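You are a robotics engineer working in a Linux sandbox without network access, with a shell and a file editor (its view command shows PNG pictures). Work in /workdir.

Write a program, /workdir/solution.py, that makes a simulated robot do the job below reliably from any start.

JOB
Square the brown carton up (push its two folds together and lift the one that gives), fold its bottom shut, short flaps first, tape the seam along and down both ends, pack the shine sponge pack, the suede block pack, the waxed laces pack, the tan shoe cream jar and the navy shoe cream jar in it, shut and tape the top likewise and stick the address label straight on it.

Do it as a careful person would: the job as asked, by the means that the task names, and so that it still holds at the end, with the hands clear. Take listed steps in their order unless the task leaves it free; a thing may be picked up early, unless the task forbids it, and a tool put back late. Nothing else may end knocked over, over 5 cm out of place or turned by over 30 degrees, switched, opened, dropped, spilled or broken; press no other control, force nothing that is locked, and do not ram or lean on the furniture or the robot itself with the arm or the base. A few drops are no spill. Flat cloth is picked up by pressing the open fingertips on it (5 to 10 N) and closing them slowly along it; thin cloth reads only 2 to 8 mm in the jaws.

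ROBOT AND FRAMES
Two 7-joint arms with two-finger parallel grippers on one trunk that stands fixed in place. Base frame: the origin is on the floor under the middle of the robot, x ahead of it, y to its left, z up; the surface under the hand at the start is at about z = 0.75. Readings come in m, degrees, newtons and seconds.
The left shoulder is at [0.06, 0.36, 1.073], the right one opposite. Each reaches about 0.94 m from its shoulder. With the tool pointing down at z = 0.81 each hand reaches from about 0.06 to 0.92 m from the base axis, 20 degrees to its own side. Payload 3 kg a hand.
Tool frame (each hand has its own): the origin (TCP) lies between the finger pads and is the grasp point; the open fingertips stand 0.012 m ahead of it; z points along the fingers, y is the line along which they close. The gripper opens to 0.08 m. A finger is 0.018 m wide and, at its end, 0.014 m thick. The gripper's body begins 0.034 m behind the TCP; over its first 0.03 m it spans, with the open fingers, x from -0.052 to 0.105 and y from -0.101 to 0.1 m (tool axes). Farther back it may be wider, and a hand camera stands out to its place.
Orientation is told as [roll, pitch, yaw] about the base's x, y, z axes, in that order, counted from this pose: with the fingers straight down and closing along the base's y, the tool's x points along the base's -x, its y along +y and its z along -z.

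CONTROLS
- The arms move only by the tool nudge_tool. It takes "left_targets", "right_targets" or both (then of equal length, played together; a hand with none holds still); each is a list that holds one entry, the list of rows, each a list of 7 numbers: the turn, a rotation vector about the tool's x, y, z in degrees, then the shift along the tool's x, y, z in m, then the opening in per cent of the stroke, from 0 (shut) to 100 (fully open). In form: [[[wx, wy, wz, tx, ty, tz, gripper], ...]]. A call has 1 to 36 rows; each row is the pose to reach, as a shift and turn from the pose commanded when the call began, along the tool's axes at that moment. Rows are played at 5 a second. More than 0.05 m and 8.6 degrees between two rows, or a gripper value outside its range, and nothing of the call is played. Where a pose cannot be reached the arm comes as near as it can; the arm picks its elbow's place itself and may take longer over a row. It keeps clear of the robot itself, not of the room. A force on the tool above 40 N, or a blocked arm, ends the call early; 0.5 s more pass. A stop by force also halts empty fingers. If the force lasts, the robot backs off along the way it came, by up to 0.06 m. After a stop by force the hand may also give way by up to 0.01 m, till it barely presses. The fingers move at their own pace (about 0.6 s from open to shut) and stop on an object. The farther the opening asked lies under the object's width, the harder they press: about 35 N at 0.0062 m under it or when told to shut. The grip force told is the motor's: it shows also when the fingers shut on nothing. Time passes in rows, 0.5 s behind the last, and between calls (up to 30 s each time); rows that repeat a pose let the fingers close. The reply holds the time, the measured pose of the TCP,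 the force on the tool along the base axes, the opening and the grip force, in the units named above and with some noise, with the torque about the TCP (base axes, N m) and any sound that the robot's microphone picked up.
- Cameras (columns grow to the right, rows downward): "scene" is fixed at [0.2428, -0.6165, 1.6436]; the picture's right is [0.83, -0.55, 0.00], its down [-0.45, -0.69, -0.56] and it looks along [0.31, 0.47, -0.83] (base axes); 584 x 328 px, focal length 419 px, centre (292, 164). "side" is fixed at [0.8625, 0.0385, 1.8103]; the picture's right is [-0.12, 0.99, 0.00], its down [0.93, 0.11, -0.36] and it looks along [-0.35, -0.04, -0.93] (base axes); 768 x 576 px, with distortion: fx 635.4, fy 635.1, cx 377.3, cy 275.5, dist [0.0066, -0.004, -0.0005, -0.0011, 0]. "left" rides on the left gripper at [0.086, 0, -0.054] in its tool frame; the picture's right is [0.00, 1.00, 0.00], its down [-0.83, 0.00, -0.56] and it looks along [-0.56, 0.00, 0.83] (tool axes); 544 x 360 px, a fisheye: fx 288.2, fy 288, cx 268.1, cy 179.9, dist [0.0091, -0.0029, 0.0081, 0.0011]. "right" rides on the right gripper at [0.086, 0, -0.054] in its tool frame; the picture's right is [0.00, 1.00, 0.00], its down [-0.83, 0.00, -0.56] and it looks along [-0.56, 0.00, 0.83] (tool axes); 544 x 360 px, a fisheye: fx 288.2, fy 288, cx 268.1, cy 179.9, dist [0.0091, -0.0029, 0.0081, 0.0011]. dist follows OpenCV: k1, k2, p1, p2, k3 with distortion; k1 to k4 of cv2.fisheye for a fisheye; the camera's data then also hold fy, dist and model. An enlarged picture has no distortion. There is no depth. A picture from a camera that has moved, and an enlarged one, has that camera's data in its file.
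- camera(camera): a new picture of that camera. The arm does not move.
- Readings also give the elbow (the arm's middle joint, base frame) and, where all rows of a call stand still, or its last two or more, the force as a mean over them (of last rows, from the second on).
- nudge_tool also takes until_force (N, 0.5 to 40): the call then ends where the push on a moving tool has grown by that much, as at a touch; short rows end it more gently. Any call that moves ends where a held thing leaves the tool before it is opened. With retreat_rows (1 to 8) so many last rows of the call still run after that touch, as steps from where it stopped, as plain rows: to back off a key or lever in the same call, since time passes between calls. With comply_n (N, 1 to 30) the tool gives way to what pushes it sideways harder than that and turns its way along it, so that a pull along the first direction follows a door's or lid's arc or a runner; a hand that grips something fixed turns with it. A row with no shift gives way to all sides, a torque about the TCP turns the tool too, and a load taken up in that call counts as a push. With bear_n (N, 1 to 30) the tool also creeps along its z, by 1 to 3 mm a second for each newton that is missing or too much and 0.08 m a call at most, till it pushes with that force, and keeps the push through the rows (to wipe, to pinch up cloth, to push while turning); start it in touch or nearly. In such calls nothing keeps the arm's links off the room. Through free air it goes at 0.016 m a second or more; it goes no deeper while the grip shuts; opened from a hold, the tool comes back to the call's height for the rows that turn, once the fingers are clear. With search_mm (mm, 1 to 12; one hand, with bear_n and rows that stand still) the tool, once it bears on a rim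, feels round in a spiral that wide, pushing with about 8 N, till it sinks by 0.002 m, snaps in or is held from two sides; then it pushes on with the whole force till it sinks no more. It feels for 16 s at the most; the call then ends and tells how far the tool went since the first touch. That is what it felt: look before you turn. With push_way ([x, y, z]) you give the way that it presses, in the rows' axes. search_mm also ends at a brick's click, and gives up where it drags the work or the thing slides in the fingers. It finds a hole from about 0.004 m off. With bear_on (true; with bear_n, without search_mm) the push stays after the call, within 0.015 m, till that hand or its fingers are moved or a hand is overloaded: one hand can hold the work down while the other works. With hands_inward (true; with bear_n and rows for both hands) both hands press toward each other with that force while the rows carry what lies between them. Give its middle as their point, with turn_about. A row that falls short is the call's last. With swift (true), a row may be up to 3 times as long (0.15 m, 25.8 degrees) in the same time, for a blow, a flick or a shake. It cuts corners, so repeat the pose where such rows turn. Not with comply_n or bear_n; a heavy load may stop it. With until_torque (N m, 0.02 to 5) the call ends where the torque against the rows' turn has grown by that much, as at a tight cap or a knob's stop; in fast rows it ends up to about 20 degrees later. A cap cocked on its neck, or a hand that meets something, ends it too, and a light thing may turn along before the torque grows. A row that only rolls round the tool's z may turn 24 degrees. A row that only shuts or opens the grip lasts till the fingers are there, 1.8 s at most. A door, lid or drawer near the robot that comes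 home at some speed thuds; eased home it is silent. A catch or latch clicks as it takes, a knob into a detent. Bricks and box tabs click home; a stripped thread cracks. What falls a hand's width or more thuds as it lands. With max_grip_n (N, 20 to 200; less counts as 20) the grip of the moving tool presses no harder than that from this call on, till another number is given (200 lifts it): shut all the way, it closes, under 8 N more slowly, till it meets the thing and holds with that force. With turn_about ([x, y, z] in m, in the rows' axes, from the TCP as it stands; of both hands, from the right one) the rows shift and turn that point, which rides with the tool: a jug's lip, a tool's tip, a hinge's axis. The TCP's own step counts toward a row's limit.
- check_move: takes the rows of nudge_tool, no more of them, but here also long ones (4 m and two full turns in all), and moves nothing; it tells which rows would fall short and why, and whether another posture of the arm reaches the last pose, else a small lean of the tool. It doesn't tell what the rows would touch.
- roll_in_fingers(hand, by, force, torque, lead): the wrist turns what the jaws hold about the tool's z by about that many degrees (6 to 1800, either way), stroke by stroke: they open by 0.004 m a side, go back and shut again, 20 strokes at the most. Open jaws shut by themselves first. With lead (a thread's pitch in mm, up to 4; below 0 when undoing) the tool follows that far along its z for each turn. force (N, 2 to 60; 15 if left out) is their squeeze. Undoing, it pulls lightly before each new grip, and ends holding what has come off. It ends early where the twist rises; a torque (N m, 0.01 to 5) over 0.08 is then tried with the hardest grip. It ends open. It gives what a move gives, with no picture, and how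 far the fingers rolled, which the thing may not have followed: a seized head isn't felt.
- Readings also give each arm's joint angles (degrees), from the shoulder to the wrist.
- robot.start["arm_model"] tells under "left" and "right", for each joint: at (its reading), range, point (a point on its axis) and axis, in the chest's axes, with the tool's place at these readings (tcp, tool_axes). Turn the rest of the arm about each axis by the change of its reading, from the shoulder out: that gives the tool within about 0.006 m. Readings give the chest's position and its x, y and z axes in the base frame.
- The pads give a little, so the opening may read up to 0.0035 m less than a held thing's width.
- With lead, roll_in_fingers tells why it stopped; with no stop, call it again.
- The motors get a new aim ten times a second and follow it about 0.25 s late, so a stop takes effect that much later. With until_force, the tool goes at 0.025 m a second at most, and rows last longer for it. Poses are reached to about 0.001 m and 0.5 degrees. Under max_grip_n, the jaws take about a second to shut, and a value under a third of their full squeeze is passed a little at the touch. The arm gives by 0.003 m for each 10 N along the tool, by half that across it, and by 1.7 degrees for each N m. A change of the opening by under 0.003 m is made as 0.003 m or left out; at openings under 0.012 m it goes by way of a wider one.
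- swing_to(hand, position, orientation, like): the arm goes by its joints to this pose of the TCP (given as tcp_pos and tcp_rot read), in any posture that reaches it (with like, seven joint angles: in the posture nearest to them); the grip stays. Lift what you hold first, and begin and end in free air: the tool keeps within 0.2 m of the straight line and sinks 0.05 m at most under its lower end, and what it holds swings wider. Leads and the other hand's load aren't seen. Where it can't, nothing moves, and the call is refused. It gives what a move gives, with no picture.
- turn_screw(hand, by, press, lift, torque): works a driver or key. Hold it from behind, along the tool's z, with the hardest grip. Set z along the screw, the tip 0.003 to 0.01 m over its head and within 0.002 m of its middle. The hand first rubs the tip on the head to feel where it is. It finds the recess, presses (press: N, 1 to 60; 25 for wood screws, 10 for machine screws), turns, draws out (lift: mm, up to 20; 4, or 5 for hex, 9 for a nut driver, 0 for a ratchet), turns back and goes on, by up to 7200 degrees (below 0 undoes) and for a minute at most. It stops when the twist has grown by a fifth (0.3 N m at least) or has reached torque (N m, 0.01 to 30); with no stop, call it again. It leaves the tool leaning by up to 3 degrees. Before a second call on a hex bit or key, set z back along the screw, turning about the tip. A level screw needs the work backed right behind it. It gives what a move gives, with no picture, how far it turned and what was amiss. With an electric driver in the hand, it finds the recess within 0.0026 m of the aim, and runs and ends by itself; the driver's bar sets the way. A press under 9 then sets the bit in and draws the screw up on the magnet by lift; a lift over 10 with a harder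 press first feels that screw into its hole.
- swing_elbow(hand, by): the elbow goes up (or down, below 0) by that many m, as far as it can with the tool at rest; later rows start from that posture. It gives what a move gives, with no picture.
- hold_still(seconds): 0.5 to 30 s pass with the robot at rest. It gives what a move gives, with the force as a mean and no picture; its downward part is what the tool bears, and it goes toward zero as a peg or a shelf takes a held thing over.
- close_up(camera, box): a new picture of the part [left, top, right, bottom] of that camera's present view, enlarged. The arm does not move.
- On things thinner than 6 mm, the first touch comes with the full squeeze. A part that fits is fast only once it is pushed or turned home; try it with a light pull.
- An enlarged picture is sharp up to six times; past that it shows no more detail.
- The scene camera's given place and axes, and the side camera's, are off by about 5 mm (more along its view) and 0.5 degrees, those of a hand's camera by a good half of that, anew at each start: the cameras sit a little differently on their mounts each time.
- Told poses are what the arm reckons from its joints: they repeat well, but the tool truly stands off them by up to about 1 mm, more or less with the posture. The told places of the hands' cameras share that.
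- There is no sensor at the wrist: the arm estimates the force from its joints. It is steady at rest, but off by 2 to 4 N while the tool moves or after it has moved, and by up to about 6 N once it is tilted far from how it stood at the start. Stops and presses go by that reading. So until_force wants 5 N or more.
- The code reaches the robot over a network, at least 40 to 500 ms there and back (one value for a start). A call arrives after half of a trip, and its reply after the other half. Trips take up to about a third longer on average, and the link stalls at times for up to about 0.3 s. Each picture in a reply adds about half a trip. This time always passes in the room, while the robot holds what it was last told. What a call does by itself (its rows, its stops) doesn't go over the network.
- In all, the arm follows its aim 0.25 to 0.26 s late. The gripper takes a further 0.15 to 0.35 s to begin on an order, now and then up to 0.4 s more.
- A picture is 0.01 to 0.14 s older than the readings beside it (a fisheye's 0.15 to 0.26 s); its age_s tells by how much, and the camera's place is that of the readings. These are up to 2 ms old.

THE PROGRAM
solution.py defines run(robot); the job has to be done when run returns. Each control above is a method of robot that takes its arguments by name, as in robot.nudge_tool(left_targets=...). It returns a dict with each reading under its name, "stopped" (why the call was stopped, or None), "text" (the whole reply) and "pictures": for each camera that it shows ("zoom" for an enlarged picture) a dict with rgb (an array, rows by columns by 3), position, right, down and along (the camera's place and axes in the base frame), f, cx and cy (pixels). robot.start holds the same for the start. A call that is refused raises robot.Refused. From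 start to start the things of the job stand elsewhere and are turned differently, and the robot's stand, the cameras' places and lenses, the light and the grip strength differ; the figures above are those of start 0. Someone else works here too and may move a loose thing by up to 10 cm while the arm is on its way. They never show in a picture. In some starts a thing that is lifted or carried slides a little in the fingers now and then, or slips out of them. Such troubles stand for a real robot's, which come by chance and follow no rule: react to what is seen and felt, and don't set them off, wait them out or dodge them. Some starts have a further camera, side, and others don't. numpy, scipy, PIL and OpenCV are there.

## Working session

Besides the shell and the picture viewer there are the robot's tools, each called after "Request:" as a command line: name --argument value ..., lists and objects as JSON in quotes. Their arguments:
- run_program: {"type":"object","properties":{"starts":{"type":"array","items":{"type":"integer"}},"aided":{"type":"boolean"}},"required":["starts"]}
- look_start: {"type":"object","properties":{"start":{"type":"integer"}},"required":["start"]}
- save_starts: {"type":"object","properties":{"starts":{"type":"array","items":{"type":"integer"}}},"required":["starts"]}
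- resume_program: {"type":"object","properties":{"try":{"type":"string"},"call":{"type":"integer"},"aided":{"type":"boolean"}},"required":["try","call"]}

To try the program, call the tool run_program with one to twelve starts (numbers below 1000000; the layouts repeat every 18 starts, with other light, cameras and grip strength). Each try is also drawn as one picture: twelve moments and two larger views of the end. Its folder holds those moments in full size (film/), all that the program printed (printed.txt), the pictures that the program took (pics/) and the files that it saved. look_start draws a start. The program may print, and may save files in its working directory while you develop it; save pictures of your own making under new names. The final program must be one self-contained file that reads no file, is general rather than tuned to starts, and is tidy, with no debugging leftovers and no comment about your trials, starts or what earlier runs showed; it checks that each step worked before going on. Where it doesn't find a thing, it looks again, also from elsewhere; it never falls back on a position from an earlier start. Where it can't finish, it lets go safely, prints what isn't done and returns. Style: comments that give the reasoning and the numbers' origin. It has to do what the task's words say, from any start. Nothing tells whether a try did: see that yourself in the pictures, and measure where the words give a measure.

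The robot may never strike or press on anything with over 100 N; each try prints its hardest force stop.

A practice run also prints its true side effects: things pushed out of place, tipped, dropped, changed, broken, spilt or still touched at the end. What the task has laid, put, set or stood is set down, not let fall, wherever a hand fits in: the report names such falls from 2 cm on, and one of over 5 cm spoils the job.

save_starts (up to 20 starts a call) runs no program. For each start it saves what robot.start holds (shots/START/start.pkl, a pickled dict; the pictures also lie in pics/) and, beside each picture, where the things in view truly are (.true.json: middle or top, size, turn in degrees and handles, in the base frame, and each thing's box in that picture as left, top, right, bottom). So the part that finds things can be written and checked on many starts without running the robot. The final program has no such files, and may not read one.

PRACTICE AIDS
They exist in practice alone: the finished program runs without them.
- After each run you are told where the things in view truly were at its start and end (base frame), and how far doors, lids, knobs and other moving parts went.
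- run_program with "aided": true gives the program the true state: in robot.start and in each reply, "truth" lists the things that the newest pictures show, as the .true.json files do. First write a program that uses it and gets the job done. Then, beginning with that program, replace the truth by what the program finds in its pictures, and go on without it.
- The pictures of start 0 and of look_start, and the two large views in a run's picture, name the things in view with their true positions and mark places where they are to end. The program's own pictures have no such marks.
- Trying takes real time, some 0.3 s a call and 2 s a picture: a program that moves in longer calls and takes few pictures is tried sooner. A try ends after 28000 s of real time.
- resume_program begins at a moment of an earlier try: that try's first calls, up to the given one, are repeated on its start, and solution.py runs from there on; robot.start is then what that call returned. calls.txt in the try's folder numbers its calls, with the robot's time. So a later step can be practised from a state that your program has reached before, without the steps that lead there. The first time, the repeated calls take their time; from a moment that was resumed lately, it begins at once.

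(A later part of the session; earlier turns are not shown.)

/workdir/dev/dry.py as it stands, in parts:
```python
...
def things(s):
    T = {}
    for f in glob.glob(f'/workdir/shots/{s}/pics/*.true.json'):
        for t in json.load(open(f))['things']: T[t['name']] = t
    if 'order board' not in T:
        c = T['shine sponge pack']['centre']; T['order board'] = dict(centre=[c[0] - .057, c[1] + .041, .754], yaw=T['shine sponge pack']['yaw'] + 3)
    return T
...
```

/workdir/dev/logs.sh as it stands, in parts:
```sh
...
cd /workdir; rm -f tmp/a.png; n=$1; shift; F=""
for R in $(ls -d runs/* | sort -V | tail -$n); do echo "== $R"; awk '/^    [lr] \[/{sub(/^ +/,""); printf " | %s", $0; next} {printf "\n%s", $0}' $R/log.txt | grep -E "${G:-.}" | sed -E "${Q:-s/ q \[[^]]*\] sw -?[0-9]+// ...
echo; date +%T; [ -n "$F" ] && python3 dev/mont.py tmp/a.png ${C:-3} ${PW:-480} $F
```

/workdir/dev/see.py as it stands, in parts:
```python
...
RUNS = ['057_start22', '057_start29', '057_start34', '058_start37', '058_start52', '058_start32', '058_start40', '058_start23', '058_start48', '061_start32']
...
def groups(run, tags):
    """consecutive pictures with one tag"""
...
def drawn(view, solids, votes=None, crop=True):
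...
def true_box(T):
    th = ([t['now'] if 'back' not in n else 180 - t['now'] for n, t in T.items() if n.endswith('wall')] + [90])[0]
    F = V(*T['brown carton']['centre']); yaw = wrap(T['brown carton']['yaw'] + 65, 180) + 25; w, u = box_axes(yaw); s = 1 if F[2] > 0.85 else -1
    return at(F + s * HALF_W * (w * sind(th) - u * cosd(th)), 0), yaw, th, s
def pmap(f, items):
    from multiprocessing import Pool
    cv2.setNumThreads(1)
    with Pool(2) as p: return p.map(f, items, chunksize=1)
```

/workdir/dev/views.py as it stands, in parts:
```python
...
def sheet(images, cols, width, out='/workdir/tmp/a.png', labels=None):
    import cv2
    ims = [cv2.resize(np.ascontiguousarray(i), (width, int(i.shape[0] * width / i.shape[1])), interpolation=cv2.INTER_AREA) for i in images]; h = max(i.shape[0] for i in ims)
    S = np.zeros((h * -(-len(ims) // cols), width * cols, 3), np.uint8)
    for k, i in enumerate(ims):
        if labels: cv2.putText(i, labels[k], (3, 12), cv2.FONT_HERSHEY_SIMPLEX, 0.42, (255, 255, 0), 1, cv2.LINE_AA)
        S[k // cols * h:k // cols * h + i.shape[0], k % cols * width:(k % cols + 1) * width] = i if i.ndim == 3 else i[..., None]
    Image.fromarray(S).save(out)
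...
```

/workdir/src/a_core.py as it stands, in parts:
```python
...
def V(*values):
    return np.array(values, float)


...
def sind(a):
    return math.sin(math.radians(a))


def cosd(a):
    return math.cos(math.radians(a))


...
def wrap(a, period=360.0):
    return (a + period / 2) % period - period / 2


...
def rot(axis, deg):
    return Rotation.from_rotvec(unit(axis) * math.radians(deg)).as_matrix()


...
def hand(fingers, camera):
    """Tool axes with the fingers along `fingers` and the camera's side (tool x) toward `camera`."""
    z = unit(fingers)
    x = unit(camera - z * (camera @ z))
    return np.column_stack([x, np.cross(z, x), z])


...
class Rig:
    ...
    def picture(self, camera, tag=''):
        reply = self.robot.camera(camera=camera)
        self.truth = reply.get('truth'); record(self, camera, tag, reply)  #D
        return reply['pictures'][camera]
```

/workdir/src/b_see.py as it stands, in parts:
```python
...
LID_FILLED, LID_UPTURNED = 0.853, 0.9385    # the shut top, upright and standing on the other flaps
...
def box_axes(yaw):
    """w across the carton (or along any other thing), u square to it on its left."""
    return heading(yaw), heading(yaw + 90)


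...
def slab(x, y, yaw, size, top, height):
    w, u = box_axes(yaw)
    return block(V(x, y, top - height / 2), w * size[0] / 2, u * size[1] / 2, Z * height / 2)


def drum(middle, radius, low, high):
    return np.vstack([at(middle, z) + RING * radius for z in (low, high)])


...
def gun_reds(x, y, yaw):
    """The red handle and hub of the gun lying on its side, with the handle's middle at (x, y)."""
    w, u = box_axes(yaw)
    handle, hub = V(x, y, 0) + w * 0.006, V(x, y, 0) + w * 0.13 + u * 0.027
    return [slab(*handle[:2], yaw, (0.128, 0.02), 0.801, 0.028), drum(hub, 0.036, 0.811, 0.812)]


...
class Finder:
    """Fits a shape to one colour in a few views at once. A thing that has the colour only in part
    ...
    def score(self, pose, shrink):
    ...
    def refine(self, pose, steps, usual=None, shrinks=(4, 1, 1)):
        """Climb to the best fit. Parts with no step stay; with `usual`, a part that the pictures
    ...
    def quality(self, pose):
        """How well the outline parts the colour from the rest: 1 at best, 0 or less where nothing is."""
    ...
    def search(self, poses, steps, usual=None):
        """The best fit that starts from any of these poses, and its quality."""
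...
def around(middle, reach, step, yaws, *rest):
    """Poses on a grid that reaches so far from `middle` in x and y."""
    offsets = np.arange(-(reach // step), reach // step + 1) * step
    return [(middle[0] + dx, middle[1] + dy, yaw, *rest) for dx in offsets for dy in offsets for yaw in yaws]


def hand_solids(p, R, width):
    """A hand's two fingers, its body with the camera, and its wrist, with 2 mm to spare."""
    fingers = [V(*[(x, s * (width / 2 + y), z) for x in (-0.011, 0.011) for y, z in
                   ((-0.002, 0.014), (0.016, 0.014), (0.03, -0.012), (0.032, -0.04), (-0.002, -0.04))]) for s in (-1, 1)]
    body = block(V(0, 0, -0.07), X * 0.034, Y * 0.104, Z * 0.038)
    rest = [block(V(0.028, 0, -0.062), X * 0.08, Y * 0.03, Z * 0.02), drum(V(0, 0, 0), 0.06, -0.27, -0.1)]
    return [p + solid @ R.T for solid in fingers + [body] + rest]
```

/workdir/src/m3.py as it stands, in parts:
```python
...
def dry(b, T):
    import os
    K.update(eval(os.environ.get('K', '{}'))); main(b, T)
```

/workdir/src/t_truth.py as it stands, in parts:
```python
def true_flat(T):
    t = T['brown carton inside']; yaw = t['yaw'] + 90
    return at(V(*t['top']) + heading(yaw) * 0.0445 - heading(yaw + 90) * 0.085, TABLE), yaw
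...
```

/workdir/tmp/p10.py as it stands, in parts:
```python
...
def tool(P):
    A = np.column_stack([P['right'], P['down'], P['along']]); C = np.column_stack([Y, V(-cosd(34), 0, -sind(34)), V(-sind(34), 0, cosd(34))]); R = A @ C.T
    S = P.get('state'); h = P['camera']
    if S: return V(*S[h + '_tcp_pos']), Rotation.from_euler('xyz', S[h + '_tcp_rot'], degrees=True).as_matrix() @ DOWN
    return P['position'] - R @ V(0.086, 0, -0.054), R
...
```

View /workdir/tmp/a.png

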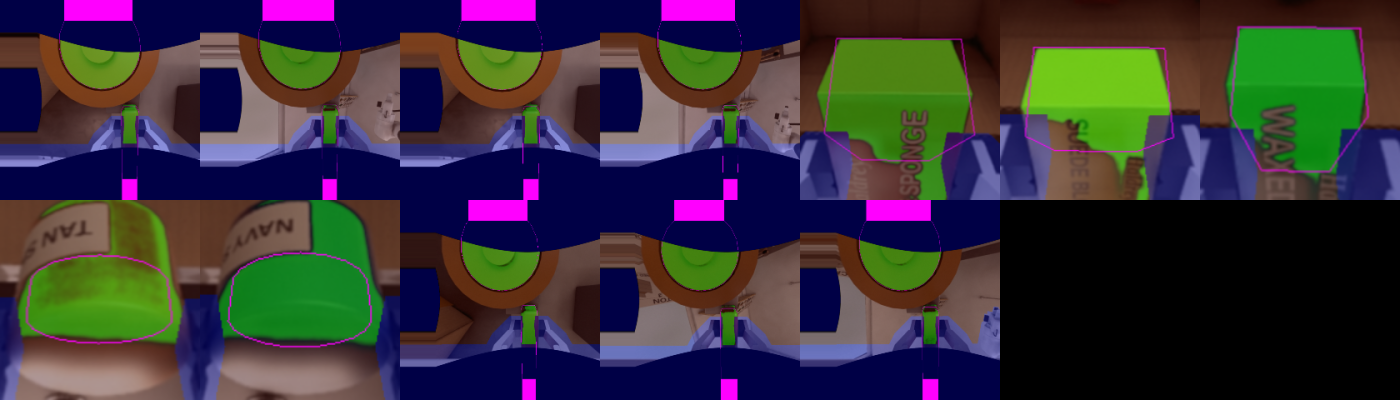

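```bash
cd /workdir; cat dev/dry.py; grep -v "^    " runs/061_start32/log.txt | cut -c1-150 | head -5; awk '/^    [lr] \[/{sub(/^ +/,""); printf " | %s", $0; next} {printf "\n%s", $0}' runs/057_start22/log.txt | grep -E "shut|pinch|clamp|bear|su lift|p down|gp down|h press|h2 press|t wall|t top|t down|lp press|f lift|f down|su down" | sed -E 's/ q \[[^]]*\] sw -?[0-9]+//g; s/ t=[0-9.]+ //' | cut -c1-190 | head -60
```

```text
"""Kinematic stand-in for the robot: min-norm local IK, clearances against a box model of the table's things."""
import sys, json, glob, math, pickle, numpy as np
sys.path.insert(0, '/workdir/dev')
import ak
from scipy.spatial.transform import Rotation as Rot
DOWN = np.diag([-1., 1, -1])
def frames(h, q):
    r = np.radians(q) * ak.SG[h]; S = ak.SH[h]; A = np.zeros((7, 3)); P = np.zeros((7, 3))
    R = np.eye(3); A[0] = R[:, 2]; R = R @ ak.Rz(r[0]); A[1] = R[:, 1]; R = R @ ak.Ry(r[1]); A[2] = R[:, 2]; R = R @ ak.Rz(r[2]); P[:3] = S
    E = S + R @ ak.UA; P[3] = E; A[3] = R[:, 1]; R = R @ ak.Ry(r[3]); W = E + R @ ak.FA; P[4] = P[5] = W
    A[4] = R[:, 2]; R = R @ ak.Rz(r[4]); A[5] = R[:, 1]; R5 = R; R = R @ ak.Ry(r[5]); p = W + R @ ak.HA; P[6] = p; A[6] = R[:, 2]
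    return p, R @ ak.Rz(r[6]), P, A * ak.SG[h][:, None], R5
def logm(M):
    v = np.array([M[2, 1] - M[1, 2], M[0, 2] - M[2, 0], M[1, 0] - M[0, 1]]) / 2; s = np.linalg.norm(v)
    return v if s < 1e-9 else v / s * math.atan2(s, (np.trace(M) - 1) / 2)
def ik(h, p, R, q, it=25):
    lo, hi = ak.LIM[h][:, 0] + 0.5, ak.LIM[h][:, 1] - 0.5; q = q.copy()
    for _ in range(it):
        pp, RR, P, A, _ = frames(h, q); er = np.r_[p - pp, 0.3 * logm(R @ RR.T)]
        if np.linalg.norm(er) < 3e-4: break
        J = np.vstack([np.cross(A, pp - P).T, 0.3 * A.T])
        for _ in range(3):
            dq = np.degrees(J.T @ np.linalg.solve(J @ J.T + 2e-4 * np.eye(6), er))
            bad = ((q <= lo + 1e-9) & (dq < 0)) | ((q >= hi - 1e-9) & (dq > 0))
            if not bad.any(): break
            J[:, bad] = 0
        q = np.clip(q + dq * min(1, 12 / (np.abs(dq).max() + 1e-12)), lo, hi)
    return q, np.linalg.norm(er)
def grid(xs, ys, zs): return np.array([(x, y, z) for x in xs for y in ys for z in zs], float)
BODY = np.vstack([grid((-.02, .02), np.linspace(-.1, .1, 9), (-.034,)), grid((-.032, .032), np.linspace(-.1, .1, 7), (-.06, -.1)),
                  grid((.075, .106), (-.02, .02), (-.048, -.078)), grid((-.052,), (-.03, .03), (-.04, -.077)),
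                  [(.044 * math.cos(a), .044 * math.sin(a), z) for a in np.arange(0, 6.28, 0.785) for z in (-.11, -.15, -.19)]])
def hand_pts(g): 
    w = g * 0.0004
    return np.vstack([BODY, grid((-.009, .009), (-w - .014, w + .014), (.012,)), grid((-.009, .009), (-w - .02, w + .02), (-.02,))])
def spheres(h, q):
    p, R, P, A, R5 = frames(h, q); S, E, W = P[0], P[3], P[4]; top = p - R[:, 2] * 0.2071
    return np.array([np.r_[S + (E - S) * k, .07] for k in (0.3, .65, 1)] + [np.r_[E + (W - E) * k, .062] for k in (.25, .5, .75)] + [np.r_[W, .058], np.r_[top, .052], np.r_[top - R[:, 2] * .04, .052]])
def things(s):
    T = {}
    for f in glob.glob(f'/workdir/shots/{s}/pics/*.true.json'):
        for t in json.load(open(f))['things']: T[t['name']] = t
    if 'order board' not in T:
        c = T['shine sponge pack']['centre']; T['order board'] = dict(centre=[c[0] - .057, c[1] + .041, .754], yaw=T['shine sponge pack']['yaw'] + 3)
    return T
def obstacles(T):
    L = T['address label']; a = L['yaw'] + 90; f = np.array([math.cos(math.radians(a)), math.sin(math.radians(a)), 0]); e = np.array([-f[1], f[0], 0])
    H = np.array(L['centre']) - .019 * f + .14 * e; H[2] = 0; up = lambda z: np.array([0, 0, z])
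    O = {'feeder': (H + .045 * f - .14 * e + up(.796), (.06, .06, .0385), a), 'gun': (H + .16 * f + .018 * e + up(.788), (.085, .062, .029), a), 'handle': (H + up(.78), (.06, .016, .02), a),
         'leaflet': (np.array([H[0] + .42, H[1] + .17, .84]), (.08, .2, .09), 0), 'table': (np.array([H[0] - .135 + .5, 0, .7]), (.5, 1, .05), 0)}
    for n, t in T.items():
        if 'pack' in n or 'jar' in n: O[n.split()[0]] = (np.array(t['centre']), np.array(t['size']) / 2, t['yaw'])
    return O
def box_dist(pts, box):
    c, half, yaw = box; d = np.abs((pts - c) @ ak.Rz(math.radians(yaw))) - half
    return np.linalg.norm(np.maximum(d, 0), axis=1) + np.minimum(d.max(1), 0)
class Dry:
    fore = 0.09
    class Refused(Exception): pass
    def __init__(s, layout, verbose=0):
        st = pickle.load(open(f'/workdir/shots/{layout}/start.pkl', 'rb')); s.T = things(layout); s.O = obstacles(s.T); s.verbose = verbose
        s.q = {h: np.array(st[h + '_joint angles'], float) for h in ('left', 'right')}; s.g = {h: 100. for h in s.q}; s.t = 0; s.n = 0
        s.cmd = {h: frames(h, s.q[h])[:2] for h in s.q}; s.start = s.reply(); s.notes = []; s.ignore = set(); s.tag = ''; s.held = {}
    def reply(s, stopped=None):
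        r = dict(stopped=stopped, text='', time=round(s.t, 1))
        for h, q in s.q.items():
            p, R = frames(h, q)[:2]
            r.update({h + '_tcp_pos': p.tolist(), h + '_tcp_rot': Rot.from_matrix(R @ DOWN.T).as_euler('xyz', degrees=True).tolist(), h + '_ft_force': [0, 0, 0], h + '_torque': [0, 0, 0],
                      h + '_grip_width': round(s.g[h] * .0008, 4), h + '_grip_force': 0, h + '_elbow': frames(h, q)[2][3].tolist(), h + '_joint angles': q.tolist()})
        return r
    def note(s, key, value):
        s.notes.append((s.n, key, value))
    def check(s, moved):
        pts = {}; sp = {h: spheres(h, s.q[h]) for h in s.q}
        for h in s.q:
            p, R = frames(h, s.q[h])[:2]; pts[h] = p + np.vstack([hand_pts(s.g[h])] + ([s.held[h]] if h in s.held else [])) @ R.T
        for h in moved:
            m = ak.margin(h, s.q[h])
            if m < 3: s.note(h[0] + ' limit j%d' % (1 + np.argmin(np.minimum(s.q[h] - ak.LIM[h][:, 0], ak.LIM[h][:, 1] - s.q[h]))), m)
            for n, B in s.O.items():
                if n in s.ignore: continue
                d = min(box_dist(pts[h] if n != 'table' else pts[h][:len(BODY)], B).min(), (box_dist(sp[h][:, :3], B) - sp[h][:, 3]).min())
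                if d < 0.006: s.note(h[0] + ' hits ' + n, d)
        a, b = sp['left'], sp['right']
        d = min((np.linalg.norm(a[:, None, :3] - b[None, :, :3], axis=2) - a[:, None, 3] - b[None, :, 3]).min(), np.linalg.norm(pts['left'][:, None] - pts['right'][None], axis=2).min() - .005,
                (np.linalg.norm(pts['left'][:, None] - b[None, :, :3], axis=2) - b[None, :, 3]).min(), (np.linalg.norm(pts['right'][:, None] - a[None, :, :3], axis=2) - a[None, :, 3]).min())
        if d < 0.02: s.note('arms', d)
        d = min((np.linalg.norm(pts['left'][:, None] - b[None, 3:7, :3], axis=2) - b[None, 3:7, 3]).min(), (np.linalg.norm(pts['right'][:, None] - a[None, 3:7, :3], axis=2) - a[None, 3:7, 3]).min(),
                (np.linalg.norm(a[:, None, :3] - b[None, 3:7, :3], axis=2) - a[:, None, 3] - b[None, 3:7, 3]).min(), (np.linalg.norm(b[:, None, :3] - a[None, 3:7, :3], axis=2) - b[:, None, 3] - a[None, 3:7, 3]).min())
        if d < s.fore: s.note('forearm', d)
    def nudge_tool(s, left_targets=None, right_targets=None, **kw):
        s.n += 1; rows = {h: r[0] for h, r in (('left', left_targets), ('right', right_targets)) if r}; base = dict(s.cmd); err = {h: 0 for h in rows}
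        n = len(next(iter(rows.values()))); assert n <= 36
        for i in range(n):
            for h, r in rows.items():
                p0, R0 = base[h]; p = p0 + R0 @ r[i][3:6]; R = R0 @ Rot.from_rotvec(np.radians(r[i][:3])).as_matrix()
                assert np.linalg.norm(p - s.cmd[h][0]) <= 0.0501 and np.degrees(np.linalg.norm(logm(R @ s.cmd[h][1].T))) <= 8.61, 'row too long'
                q, e = ik(h, p, R, s.q[h]); jump = np.abs(q - s.q[h]).max()
                if jump > 30: s.note(h[0] + ' fast', -jump)
                s.q[h] = q; s.cmd[h] = (p, R); s.g[h] = r[i][6]; err[h] = max(err[h], e)
            s.check(rows)
        for h in rows:
            if err[h] > 0.002: s.note(h[0] + ' SHORT', -err[h]); s.cmd[h] = frames(h, s.q[h])[:2]
        s.t += n * 0.2 + 0.8
        return s.reply()
    def swing_to(s, hand, position, orientation, like):
        s.n += 1; p = np.array(position); R = Rot.from_euler('xyz', orientation, degrees=True).as_matrix() @ DOWN; q0 = s.q[hand]; q1 = np.array(like); p0 = frames(hand, q0)[0]; off = sink = 0
        for k in np.linspace(0, 1, 14)[1:]:
            s.q[hand] = q0 + (q1 - q0) * k; x = frames(hand, s.q[hand])[0]; d = p - p0; u = np.clip((x - p0) @ d / (d @ d + 1e-9), 0, 1)
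            off = max(off, np.linalg.norm(x - p0 - d * u)); sink = max(sink, min(p[2], p0[2]) - x[2]); s.check([hand])
        if off > 0.18: s.note(hand[0] + ' swing off', -off)
        if sink > 0.045: s.note(hand[0] + ' swing sinks', -sink)
        s.cmd[hand] = (p, R); s.t += 3
        return s.reply()
    def swing_elbow(s, hand, by):
        s.n += 1; q = s.q[hand]; z1 = frames(hand, q)[2][3][2] + by; p, R = s.cmd[hand]
        for _ in range(200):
            pp, RR, P, A, _ = frames(hand, q); left = z1 - P[3][2]
            if abs(left) < 0.002: break
            N = np.linalg.svd(np.vstack([np.cross(A, pp - P).T, A.T]))[2][-1]; rate = np.cross(A[:3], P[3] - P[:3])[:, 2] @ N[:3]
            q2 = ik(hand, p, R, q + np.sign(rate * left) * N * 1.0)[0]
            if ak.margin(hand, q2) < 1 and ak.margin(hand, q2) < ak.margin(hand, q) + 1e-6: break
            q = q2
        s.q[hand] = q; s.check([hand]); s.t += 2
        return s.reply()
    def hold_still(s, seconds): s.n += 1; s.t += seconds; return s.reply()
    def camera(s, camera): s.n += 1; return dict(pictures={camera: None}, truth=[])
    def report(s, tags):
        out = {}
        for n, k, v in s.notes:
            tag = next((t for m, t in tags if m >= n), '?'); out[(tag, k)] = min(out.get((tag, k), 9e9), v)
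        return '; '.join(f'{t}: {k} {v:.3f}' if abs(v) < 1 else f'{t}: {k} {v:.0f}' for (t, k), v in out.items())
def load(files, verbose):
    ns = {}; tags = []
    ns.update(CALL0=0)
    for f in files: exec(compile(open(f).read(), f, 'exec'), ns)
    def show(b, tag='', hands=None):
        tags.append((b.robot.n, tag))
        if verbose and (verbose is True or any(v in tag for v in verbose)):
            for h in hands or getattr(b, 'moved', ()): print(f'   {tag:10s}', h[0], np.round(b.pos(h), 3), np.round(b.robot.q[h]).astype(int), 'sw', round(ak.swivel(h, b.robot.q[h])))
    ns.update(show=show, log=lambda *a: None, truth=lambda *a, **k: None, save=lambda *a: None, record=lambda *a: None, TAGS=tags)
    return ns
if __name__ == '__main__':
    from multiprocessing import Pool
    main = sys.argv[1]; layouts = range(18) if sys.argv[2] == 'all' else [int(v) for v in sys.argv[2].split(',')]
    verbose = (sys.argv[3] == 'v' or sys.argv[3].split(',')) if len(sys.argv) > 3 else False
    def one(s):
        ns = load(['src/a_core.py', 'src/b_see.py', 'src/c_job.py', 'src/t_truth.py', f'src/{main}.py'], verbose); r = Dry(s); b = ns['Rig'](r); end = ''
        try: ns['dry'](b, r.T)
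        except ns['Failed'] as e: end = 'FAILED ' + str(e) + ' after ' + str(ns['TAGS'][-2:])
        return f'{s:2d} t={r.t:.0f} n={r.n} {r.report(ns["TAGS"])} {end}'
    if verbose:
        for s in layouts: print(one(s))
    else:
        with Pool(2) as pool:
            for line in pool.imap(one, layouts): print(line, flush=True)
work [ 0.65144623 -0.045       0.        ] mid [ 0.65144623 -0.07110574  0.        ] handle [ 0.66644623 -0.36668973  0.834     ]
=== splay begins after call 247
[248] aim  t=424.4 
[249] aim  t=426.5 
[251] flipped: C@[0.74,-0.058,0.802] y-90.0 t90; right top=1; left top=-0; back top=1; front top=0; right wall=90; left wall=90; back wall=90
[22] flat: C@[0.486,0.069,0.752] y-67.0 t0; back bot=0; left bot=0; left wall=2; right bot=-0; front bot=0; left top=0; back wall=178; right wall=2; front top=0
[28] bear | l [0.541,0.142,0.772] [0,0,-67] F [0,1,7] T [0.0,0.0,0.1] w 0.0 | r [0.626,-0.056,0.775] [0,0,113] F [-3,-2,8] T [-0.1,-0.1,0.1] w 0.0
[38] slid: left bot=0; back bot=0; front bot=0; left wall=2; back wall=178; left top=0; back top=0; front top=0
[59] open: C@[0.596,-0.057,0.752] y-90.0 t0; back bot=0; back wall=136; right bot=-0; left bot=0; back top=0; left wall=44; left top=0; right wall=44
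[64] su shut | r [0.486,-0.125,0.873] [-90,0,90] F [2,1,2] T [0.1,-0.1,0.0] w 0.003
[65] su lift | r [0.486,-0.126,0.972] [-90,0,90] F [3,2,0] T [0.0,0.0,-0.1] w 0.003
[67] su down | r [0.645,-0.002,0.997] [0,0,90] F [0,2,0] T [-0.1,-0.1,-0.1] w 0.003
[73] stood: C@[0.501,0.039,0.886] y-90.0 t90; front bot=0; right bot=-0; left bot=0; back bot=-0; right wall=56; left wall=56; back wall=124
[78] sq pinch | l [0.573,0.112,0.995] [0,0,-34] F [-1,0,1] T [0.2,-0.1,0.0] w 0.003 | r [0.573,-0.132,0.996] [0,0,-34] F [0,0,0] T [-0.1,-0.1,0.0] w 0.0034
[89] squared: C@[0.524,-0.111,0.886] y-41.0 t90; left bot=-0; front bot=0; back bot=-0; right bot=-0; left wall=90; back wall=90
[102] short: C@[0.523,-0.11,0.886] y-41.0 t90; front bot=0; back bot=-0; left bot=90; right bot=91; left wall=90; back wall=90
[107] fl shut | l [0.586,0.014,0.954] [0,0,-131] F [-1,-3,9] T [0.1,0.1,0.2] w 0.0802 | r [0.572,-0.108,0.958] [0,-30,49] F [1,2,10] T [-0.0,-0.1,-0.0] w 0.0802
[117] gs shut | r [0.513,-0.335,0.809] [0,0,6] F [-2,-1,2] T [-0.0,0.3,0.1] w 0.022
[124] tape0: C@[0.522,-0.11,0.886] y-41.0 t90; front bot=48; left bot=90; back bot=50; left wall=89; right bot=90; back wall=91; right wall=89
[132] g shut | r [0.508,-0.307,0.791] [0,27,-174] F [1,0,0] T [-0.2,-0.3,-0.1] w 0.022
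[139] h press | l [0.528,-0.001,0.954] [0,-25,-41] F [-1,0,20] T [0.4,0.2,0.2] w 0.0787
[142] t wall | r [0.724,-0.172,1.065] [18,-62,33] F [5,-5,-4] T [-0.6,-0.9,0.2] w 0.022
[150] h2 press | l [0.629,0.01,0.954] [0,-25,-131] F [-2,3,17] T [0.4,0.2,0.1] w 0.0802
[151] t top | r [0.408,0.102,1.115] [-61,-44,100] F [0,0,-2] T [0.3,0.2,0.3] w 0.022
[153] t wall2 | r [0.379,0.128,1.063] [-71,-32,107] F [-2,4,-2] T [0.4,0.5,0.1] w 0.0228
[154] t down | r [0.38,0.128,1.021] [-71,-32,107] F [-1,1,0] T [0.3,0.6,0.3] w 0.0228
[164] gp down | r [0.509,-0.306,0.793] [0,28,-174] F [0,1,0] T [-0.3,-0.5,0.0] w 0.022
[170] tape1: C@[0.524,-0.109,0.886] y-40.0 t90; left bot=90; front bot=90; back bot=90; left wall=89; right bot=90; back wall=91; left top=-1; front top=1; right wall=89
[178] y clamp | l [0.478,0.04,0.916] [0,0,-41] F [-7,2,2] T [-0.1,0.1,-0.4] w 0.0802 | r [0.683,-0.13,0.917] [0,0,139] F [6,-3,-2] T [0.2,-0.1,-0.3] w 0.0802
[184] turned: C@[0.494,-0.001,0.886] y-90.0 t90; left bot=90; right bot=90; front bot=90; left wall=89; right wall=89; back bot=90; back wall=91; left top=-1
[188] f clamp | l [0.582,0.135,0.857] [0,-43,-90] F [1,5,1] T [0.4,0.3,-0.3] w 0.0802 | r [0.582,-0.141,0.858] [0,-43,90] F [1,-8,0] T [0.0,-0.2,0.1] w 0.0802
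[189] f lift | l [0.582,0.136,0.897] [0,-43,-90] F [2,5,3] T [0.6,0.3,-0.3] w 0.0802 | r [0.582,-0.141,0.897] [0,-43,90] F [0,-8,-2] T [0.0,-0.2,-0.0] w 0.0802
[194] f down | l [0.582,0.136,0.846] [0,64,90] F [4,2,4] T [0.6,0.4,-0.3] w 0.0802 | r [0.581,-0.14,0.846] [1,64,-89] F [0,-8,2] T [0.1,-0.4,0.2] w 0.0798
[199] flipped: C@[0.668,-0.002,0.802] y-91.0 t90; right top=-0; left top=-0; back top=1; front top=1; right wall=89; left wall=89; back wall=91
[204] sq pinch | l [0.584,0.123,0.913] [0,0,-1] F [-1,-1,1] T [0.2,-0.0,-0.0] w 0.003 | r [0.579,-0.121,0.913] [0,0,-1] F [0,0,0] T [-0.1,-0.1,-0.1] w 0.0034
[212] yawed: C@[0.635,0.019,0.802] y-41.0 t90; left top=-0; back top=1; front top=1; right top=-0; left wall=89; back wall=91; right wall=89
[222] splayed: C@[0.635,0.019,0.802] y-41.0 t90; left top=-0; back top=-48; front top=-48; right top=-0; left wall=89; back wall=91; right wall=89
[230] p shut | l [0.566,0.326,0.791] [0,0,87] F [-2,0,1] T [0.1,-0.3,0.1] w 0.0467
[234] p down | l [0.595,-0.025,0.786] [0,0,49] F [-1,0,3] T [-0.0,-0.0,0.1] w 0.0467
[244] p shut | l [0.555,0.435,0.781] [0,0,3] F [-2,-1,1] T [0.2,-0.1,0.1] w 0.0395
[248] p down | l [0.595,-0.025,0.812] [0,0,49] F [0,0,2] T [0.2,0.0,0.1] w 0.0395
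[258] p shut | l [0.456,0.287,0.777] [0,0,0] F [0,-1,3] T [0.3,0.1,0.1] w 0.0293
[262] p down | l [0.594,-0.025,0.834] [0,0,49] F [2,-1,2] T [0.2,0.3,0.1] w 0.0293
[272] p shut | l [0.44,0.449,0.801] [0,-7,-90] F [-1,-2,1] T [0.2,-0.1,0.2] w 0.0483
[276] p down | l [0.547,-0.078,0.813] [0,-7,-131] F [-2,-1,0] T [0.3,-0.2,0.2] w 0.0483
[286] p shut | l [0.44,0.369,0.801] [0,-7,-90] F [-1,-1,1] T [0.2,0.0,0.1] w 0.0483
[290] p down | l [0.547,-0.079,0.836] [0,-7,-131] F [0,-1,1] T [0.3,0.0,0.1] w 0.0483
[297] packed: C@[0.635,0.019,0.802] y-41.0 t90; left top=-0; back top=-48; front top=-48; right top=-0; left wall=89; back wall=91; right wall=89
[310] short2: C@[0.634,0.02,0.802] y-41.0 t90; back top=-48; left top=93; front top=-48; right top=88; left wall=89; back wall=91; right wall=89
[315] fl shut | l [0.581,0.014,0.869] [0,0,-131] F [-4,-2,8] T [0.1,-0.0,0.1] w 0.0802 | r [0.566,-0.108,0.872] [0,-30,49] F [3,0,10] T [0.0,-0.1,0.1] w 0.0798
[321] top0: C@[0.634,0.02,0.802] y-41.0 t90; back top=49; front top=51; left top=93; right top=88; left wall=89; back wall=91; left bot=90; back bot=90
[329] g shut | r [0.509,-0.307,0.791] [0,27,-174] F [2,-1,0] T [-0.0,0.1,0.1] w 0.022
[336] h press | l [0.523,0.001,0.869] [0,-25,-41] F [2,3,23] T [0.4,0.6,0.0] w 0.079
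[339] t wall | r [0.72,-0.171,0.981] [18,-62,33] F [5,-4,-4] T [-0.7,-0.9,0.2] w 0.0224
[347] h2 press | l [0.624,0.012,0.869] [0,-25,-131] F [-4,4,20] T [0.3,0.0,0.2] w 0.0802
[348] t top | r [0.406,0.103,1.028] [-61,-44,100] F [0,-2,-3] T [0.1,0.0,0.4] w 0.022
[350] t wall2 | r [0.374,0.129,0.978] [-71,-32,107] F [-3,2,-1] T [0.3,0.6,0.2] w 0.022
[351] t down | r [0.375,0.129,0.935] [-71,-33,107] F [-1,2,-2] T [0.4,0.6,0.4] w 0.022
[361] gp down | r [0.51,-0.306,0.793] [0,28,-174] F [-2,2,0] T [-0.4,-0.5,-0.1] w 0.022
[367] top1: C@[0.634,0.021,0.802] y-41.0 t90; left top=93; back top=90; front top=90; left wall=89; back wall=91; right top=92; left bot=90; back bot=90; front bot=90; right wall=89
[380] l shut | r [0.458,-0.481,0.857] [-50,0,96] F [4,0,6] T [0.0,-0.2,-0.0] w 0.0004
[394] laid: C@[0.633,0.023,0.802] y-41.0 t90; left top=93; back top=90; front top=90; left wall=89; back wall=91; left bot=90; right wall=89; back bot=90; front bot=90; right top=91
[398] lp press | r [0.553,-0.076,0.868] [0,0,139] F [-2,-2,13] T [-0.2,-0.0,0.0] w 0.0205
[401] lp press | r [0.524,-0.051,0.868] [0,0,139] F [-3,-4,15] T [-0.2,0.1,-0.0] w 0.0201
[404] lp press | r [0.581,-0.1,0.867] [0,0,139] F [-3,-1,11] T [-0.2,0.0,0.0] w 0.0205
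```

```bash
cd /workdir; cat > tmp/p11.py <<'E'
import sys; sys.path.insert(0, '/workdir/dev')
from see import *
import dry
exec(open('/workdir/src/t_truth.py').read()); np.set_printoptions(suppress=True, linewidth=200, precision=3)
for s in range(18):
    T = dry.things(s); c, yaw = true_flat(T); L = T['address label']; y = L['yaw'] + 90; f, e = box_axes(y); gb = V(*L['centre']) + 0.0752 * f + 0.0719 * e; O = T['order board']
    print(s, c[:2], yaw, 'O', (V(*O['centre']) - c)[:2], O['yaw'] + 90, 'G', (gb - c)[:2], y, [round(T[n]['yaw']) for n in T if 'pack' in n], np.array([(V(*T[n]['centre']) - O['centre'])[:2] for n in sorted(T) if 'pack' in n or 'jar' in n]).ravel().round(2))
E
python3 tmp/p11.py
cat > tmp/p12.py <<'E'
import sys; sys.path.insert(0, '/workdir/dev')
from see import *
from functools import partial
np.set_printoptions(suppress=True, linewidth=200, precision=0)
U, F_ = LID_UPTURNED, LID_FILLED
ST = {'squared': U, 'short': U, 'tape0': U, 'tape1': U, 'flipped': F_, 'splayed': F_, 'yawed': F_, 'short2': F_, 'top0': F_, 'top1': F_}
def one(r):
    out = []
    for tag, vs, T in groups(r, tuple(ST)):
        lid = ST[tag]; c, yaw, th, s = true_box(T); F = Finder(vs, 'card', partial(standing_tube, lid))
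        tf = V(*[next((t['now'] for n, t in T.items() if k in n and ('bottom' if lid == U else 'top') in n), np.nan) for k in (('front', 'back', 'right', 'left') if lid == U else ('back', 'front', 'right', 'left'))])
        p = F.refine((*c[:2], yaw, 90, *tf), (0.004, 0.004, 2, 0, 0, 0, 0, 0)); s0 = F.score(p, 1); row = []
        for i in range(4):
            for a in ((-45, 0, 50, 90) if i < 2 else (0, 45, 90)):
                q = p.copy(); q[4 + i] = a; row.append((s0 - F.score(q, 1)) / 100)
        out.append((tag, row))
    return out
R = sum(pmap(one, RUNS[3:]), [])
for tag in ST: print(f'{tag:8s}', np.min([o[1] for o in R if o[0] == tag], 0))
E
python3 tmp/p12.py
```

```text
0 [ 0.531 -0.037] 0.0 O [-0.035  0.361] -4.0 G [ 0.061 -0.352] 4.0 [-97, -1, -4] [-0.07  0.    0.06 -0.04  0.06  0.06 -0.06  0.08 -0.05 -0.08]
1 [ 0.644 -0.138] 2.0 O [-0.052  0.387] -1.0 G [ 0.028 -0.374] 0.0 [-94, 2, -1] [-0.07 -0.    0.06 -0.04  0.05  0.06 -0.07  0.08 -0.05 -0.08]
2 [0.626 0.017] 0.0 O [0.022 0.354] 1.0 G [ 0.11  -0.352] -1.0 [-92, 4, 1] [-0.07 -0.01  0.06 -0.04  0.05  0.07 -0.07  0.07 -0.05 -0.08]
3 [ 0.627 -0.03 ] 0.0 O [-0.022  0.351] 0.0 G [ 0.038 -0.375] 0.0 [-93, 3, 0] [-0.07 -0.01  0.06 -0.04  0.05  0.06 -0.07  0.07 -0.05 -0.08]
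4 [ 0.519 -0.009] 23.0 O [-0.011  0.379] 0.0 G [ 0.053 -0.388] 6.0 [-93, 3, 0] [-0.07 -0.01  0.06 -0.04  0.05  0.06 -0.07  0.08 -0.05 -0.08]
5 [0.537 0.026] -1.0 O [-0.038  0.343] -3.0 G [ 0.042 -0.351] 2.0 [-96, 0, -3] [-0.07 -0.    0.06 -0.04  0.06  0.06 -0.06  0.08 -0.05 -0.08]
6 [ 0.564 -0.041] 0.0 O [0.038 0.393] 2.0 G [ 0.123 -0.349] -1.0 [-91, 5, 2] [-0.07 -0.01  0.06 -0.04  0.05  0.07 -0.07  0.07 -0.04 -0.08]
7 [ 0.679 -0.083] -1.0 O [-0.087  0.354] 4.0 G [ 0.051 -0.374] 2.0 [-89, 7, 4] [-0.07 -0.01  0.06 -0.04  0.05  0.07 -0.07  0.07 -0.04 -0.09]
8 [ 0.677 -0.075] -4.0 O [-0.079  0.365] -7.0 G [-0.022 -0.367] -1.0 [-100, -4, -7] [-0.07  0.    0.05 -0.05  0.06  0.06 -0.06  0.08 -0.06 -0.08]
9 [ 0.634 -0.03 ] 2.0 O [-0.029  0.345] -3.0 G [ 0.054 -0.355] -2.0 [-96, 0, -3] [-0.07 -0.    0.06 -0.04  0.06  0.06 -0.06  0.08 -0.05 -0.08]
10 [ 0.578 -0.03 ] 0.0 O [-0.022  0.35 ] 0.0 G [ 0.038 -0.375] 0.0 [-93, 3, 0] [-0.07 -0.01  0.06 -0.04  0.05  0.06 -0.07  0.08 -0.05 -0.08]
11 [0.692 0.031] 6.0 O [-0.053  0.35 ] 1.0 G [ 0.055 -0.367] -1.0 [-92, 4, 1] [-0.07 -0.01  0.06 -0.04  0.05  0.07 -0.07  0.07 -0.05 -0.09]
12 [ 0.764 -0.085] 2.0 O [-0.059  0.362] 0.0 G [-0.006 -0.353] -2.0 [-93, 3, 0] [-0.07 -0.01  0.06 -0.04  0.05  0.06 -0.07  0.07 -0.05 -0.08]
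13 [ 0.649 -0.065] -7.0 O [-0.045  0.346] -1.0 G [ 0.057 -0.374] 5.0 [-94, 2, -1] [-0.07 -0.    0.06 -0.04  0.05  0.06 -0.07  0.08 -0.05 -0.08]
14 [ 0.729 -0.076] -6.0 O [-0.031  0.341] -1.0 G [ 0.03 -0.36] -1.0 [-94, 2, -1] [-0.07 -0.    0.06 -0.04  0.05  0.06 -0.07  0.08 -0.05 -0.08]
15 [ 0.651 -0.07 ] -12.0 O [-0.045  0.354] 0.0 G [ 0.012 -0.367] -2.0 [-93, 3, 0] [-0.07 -0.    0.06 -0.04  0.05  0.07 -0.07  0.08 -0.05 -0.08]
16 [ 0.673 -0.135] -3.0 O [0.029 0.356] 4.0 G [ 0.13  -0.361] -2.0 [-89, 7, 4] [-0.07 -0.01  0.06 -0.04  0.05  0.07 -0.07  0.07 -0.04 -0.09]
17 [ 0.591 -0.079] -7.0 O [-0.043  0.36 ] 0.0 G [ 0.084 -0.368] 1.0 [-93, 3, 0] [-0.07 -0.01  0.06 -0.04  0.05  0.06 -0.07  0.07 -0.05 -0.08]
squared  [38.  0. 17. 18. 47. -0. 47. 48. -0. 36. 37. -0. 10. 11.]
short    [42.  0. 23. 22. 48. -0. 51. 48. 31. -0.  0. 12. -0.  0.]
tape0    [ 66.  32.   0.   6. 101.  50.   0.   4.  27.   0.   0.  16.   4.   0.]
tape1    [72. 40.  4. -0. 96. 49.  0. -0. 42.  3.  0. 24.  5.  0.]
flipped  [70.  0. -1. -1. 20. -0. 63. 65.  0. 23. 24. -0. 25. 25.]
splayed  [ 0. 72. 71. 71. 45.  1. 67. 68.  0. 24. 24. -0. 27. 27.]
yawed    [ 0. 35. 55. 56. 62.  0. 49. 50. -0. 41. 41. -0. 14. 14.]
short2   [ 0. 40. 61. 59. 61.  0. 53. 49. 35.  0.  0. 16.  0.  0.]
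top0     [ 74.  36.   0.   6. 119.  59.   0.   3.  31.   3.   0.  18.   5.   0.]
top1     [ 79.  44.   4.  -0. 134.  73.   6.  -0.  49.   5.   0.  28.   7.   0.]
```

```bash
cd /workdir; cat > tmp/p13.py <<'E'
import sys; sys.path.insert(0, '/workdir/dev')
from see import *
np.set_printoptions(suppress=True, linewidth=200, precision=1)
exec(open('/workdir/tmp/p10.py').read().split("ims = []")[0].split("G = {")[1].split("\n", 1)[1])
for r in RUNS:
    for tag, vs, T in groups(r, ('g held', 'g held2', 'hover tape')):
        v = vs[-1]; p, R = tool(v.picture); P = V(0.042, 0, 0.791); Rg = hand(X * sind(27) - Z * cosd(27), X)
        if not v.picture.get('state'): v.hiding = hand_solids(p, R, 0.022)[:3]
        shape = lambda slide, pitch: [p + ((s - P + X * slide) @ rot(Y, pitch).T @ Rg) @ R.T for s in gun_reds(0, 0, 0)]
        F = Finder([v], 'red', shape); q = F.refine((0.004, 3), (0.004, 3))
        if tag == 'g held': q0 = q
        print(r, f'{tag:10s}', q * V(1000, 1), (q - q0) * V(1000, 1), round(F.quality(q), 2))
E
python3 tmp/p13.py
cat > tmp/p14.py <<'E'
import sys; sys.path.insert(0, '/workdir/dev')
from see import *
np.set_printoptions(suppress=True, linewidth=200, precision=1)
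G = [('red', (0.1, 0.048), 0.036, .754, .032), ('yellow', (0.07, 0.04), 0.026, .79, .032), ('green', (0.09, 0.03), 0.022, .816, .032), ('tan', None, 0.04, .754, -.047), ('navy', None, 0.04, .794, -.048)]
ims = []
for r in RUNS:
    k = 0
    for tag, vs, T in groups(r, ('p in', 'l held', 'laid', 'end', 'packed')):
        c, yaw, th, s = true_box(T); w, u = box_axes(yaw)
        if tag == 'p in':
            col, size, h, z, wa = G[k]; k += 1
            sh = (lambda x, y, yaw: [slab(x, y, yaw, size, z + h, h)]) if size else (lambda x, y, yaw: [drum(V(x, y, 0), 0.0245, z + h - 0.012, z + h)])
            F = Finder(vs, col, sh); p, q = F.search(around(c, 0.08, 0.015, (yaw,)), (0.007, 0.007, 12 * bool(size))); print(r, col, (p[:2] - (c + w * wa)[:2]) * 1000, round(q, 2)); ims.append(cv2.resize(drawn(vs[0], sh(*p), F.maps[1][0]), (200, 200)))
        elif tag == 'l held':
            L = [g for g in groups(r, ('label',))][0][2]['address label']; F = Finder(vs, 'white', lambda x, y, yaw: [slab(x, y, yaw, LABEL_SIZE, LABEL_Z, 0)]); p = (*L['centre'][:2], L['yaw'] + 90)
            print(r, tag, round(F.quality(p), 2)); ims.append(cv2.resize(drawn(vs[0], F.shape(*p), F.maps[1][0], False), (200, 200)))
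        elif tag in ('laid', 'end'):
            F = Finder(vs, 'white', lambda x, y, yaw: [slab(x, y, yaw, LABEL_SIZE, LID_FILLED + 0.002, 0)]); p, q = F.search(around(c, 0.08, 0.02, (yaw + 90,)), (0.007, 0.007, 6)); L = T['address label']
            print(r, tag, (p[:2] - L['centre'][:2]) * 1000, wrap(p[2] - L['yaw'] - 90, 180), round(q, 2), wrap(L['yaw'] - yaw, 180)); ims.append(cv2.resize(drawn(vs[-1], F.shape(*p), F.maps[1][-1]), (200, 200)))
VW.sheet(ims, 8, 170)
E
python3 tmp/p14.py
```

```text
057_start22 g held     [ 1.2 -0.2] [0. 0.] 0.59
057_start22 g held2    [ 1.2 -0.3] [ 0.  -0.1] 0.58
057_start22 g held     [ 1.1 -2.1] [0. 0.] 0.59
057_start22 g held2    [ 1.2 -1.2] [0.1 1. ] 0.58
057_start29 g held     [0.7 2.7] [0. 0.] 0.52
057_start29 g held2    [3.5 0.7] [ 2.8 -1.9] 0.42
057_start29 g held     [0.7 3.1] [0. 0.] 0.5
057_start29 g held2    [4.1 1.6] [ 3.4 -1.5] 0.43
057_start34 g held     [ 0.9 -3.7] [0. 0.] 0.64
057_start34 g held2    [ 0.6 -2.5] [-0.4  1.2] 0.64
058_start52 g held     [-0.1 -1.2] [0. 0.] 0.59
058_start52 hover tape [ 1.2 -1. ] [1.3 0.2] 0.47
058_start52 g held2    [0.7 0.2] [0.8 1.4] 0.42
058_start32 g held     [-1.5  4.4] [0. 0.] 0.47
058_start32 hover tape [0.8 1.1] [ 2.4 -3.3] 0.52
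058_start32 g held2    [ 1.1 -0.4] [ 2.6 -4.7] 0.51
058_start40 g held     [-3.  -1.4] [0. 0.] 0.57
058_start40 hover tape [-0.3 -1.6] [ 2.8 -0.2] 0.41
058_start40 g held2    [-0.8 -0.7] [2.3 0.7] 0.34
058_start23 g held     [-3. -1.] [0. 0.] 0.56
058_start23 hover tape [-0.9 -2.6] [ 2.1 -1.6] 0.55
058_start23 g held2    [-1. -1.] [ 2. -0.] 0.51
058_start48 g held     [-1.5 -0.2] [0. 0.] 0.59
058_start48 hover tape [ 2.4 -0.4] [ 3.8 -0.2] 0.51
058_start48 g held2    [ 2.4 -0.2] [ 3.9 -0. ] 0.41
061_start32 g held     [-2.   2.8] [0. 0.] 0.5
061_start32 hover tape [0.3 1.4] [ 2.3 -1.4] 0.5
061_start32 g held2    [ 0.6 -0.9] [ 2.6 -3.7] 0.52
057_start22 red [-0.   0.1] 0.68
057_start22 yellow [1.8 2.7] 0.72
057_start22 green [0.7 1. ] 0.69
057_start22 tan [-0.7 -5.7] 0.3
057_start22 navy [-1.4 -1.5] 0.57
057_start22 l held -0.01
057_start22 laid [-0.7  0.2] -0.15426409716496892 0.77 0.0
057_start22 end [-1.  -1.1] -0.5510392028823503 0.77 0.0
057_start29 red [1.9 1.2] 0.67
057_start29 yellow [1.2 1.3] 0.71
057_start29 green [0.3 0. ] 0.66
057_start29 tan [-0.9 -7.9] 0.19
057_start29 navy [-0.9 -0.6] 0.58
057_start29 l held -0.0
057_start29 laid [-0.2 -1.4] -0.059019686569172336 0.77 0.0
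057_start29 end [-0.2 -1. ] -0.047368925237947224 0.76 0.0
057_start34 red [1.  2.5] 0.63
057_start34 yellow [1.4 3.4] 0.69
061_start32 red [0.6 2.4] 0.54
061_start32 yellow [-1.  -0.1] 0.64
061_start32 green [1.1 0. ] 0.58
061_start32 tan [-3.2  3.6] 0.3
061_start32 navy [1.4 1.8] 0.51
061_start32 l held 0.0
061_start32 laid [0.8 0. ] 0.2630381344660009 0.75 0.0
061_start32 end [-0.1  0. ] -0.028653026675726778 0.76 0.0
```

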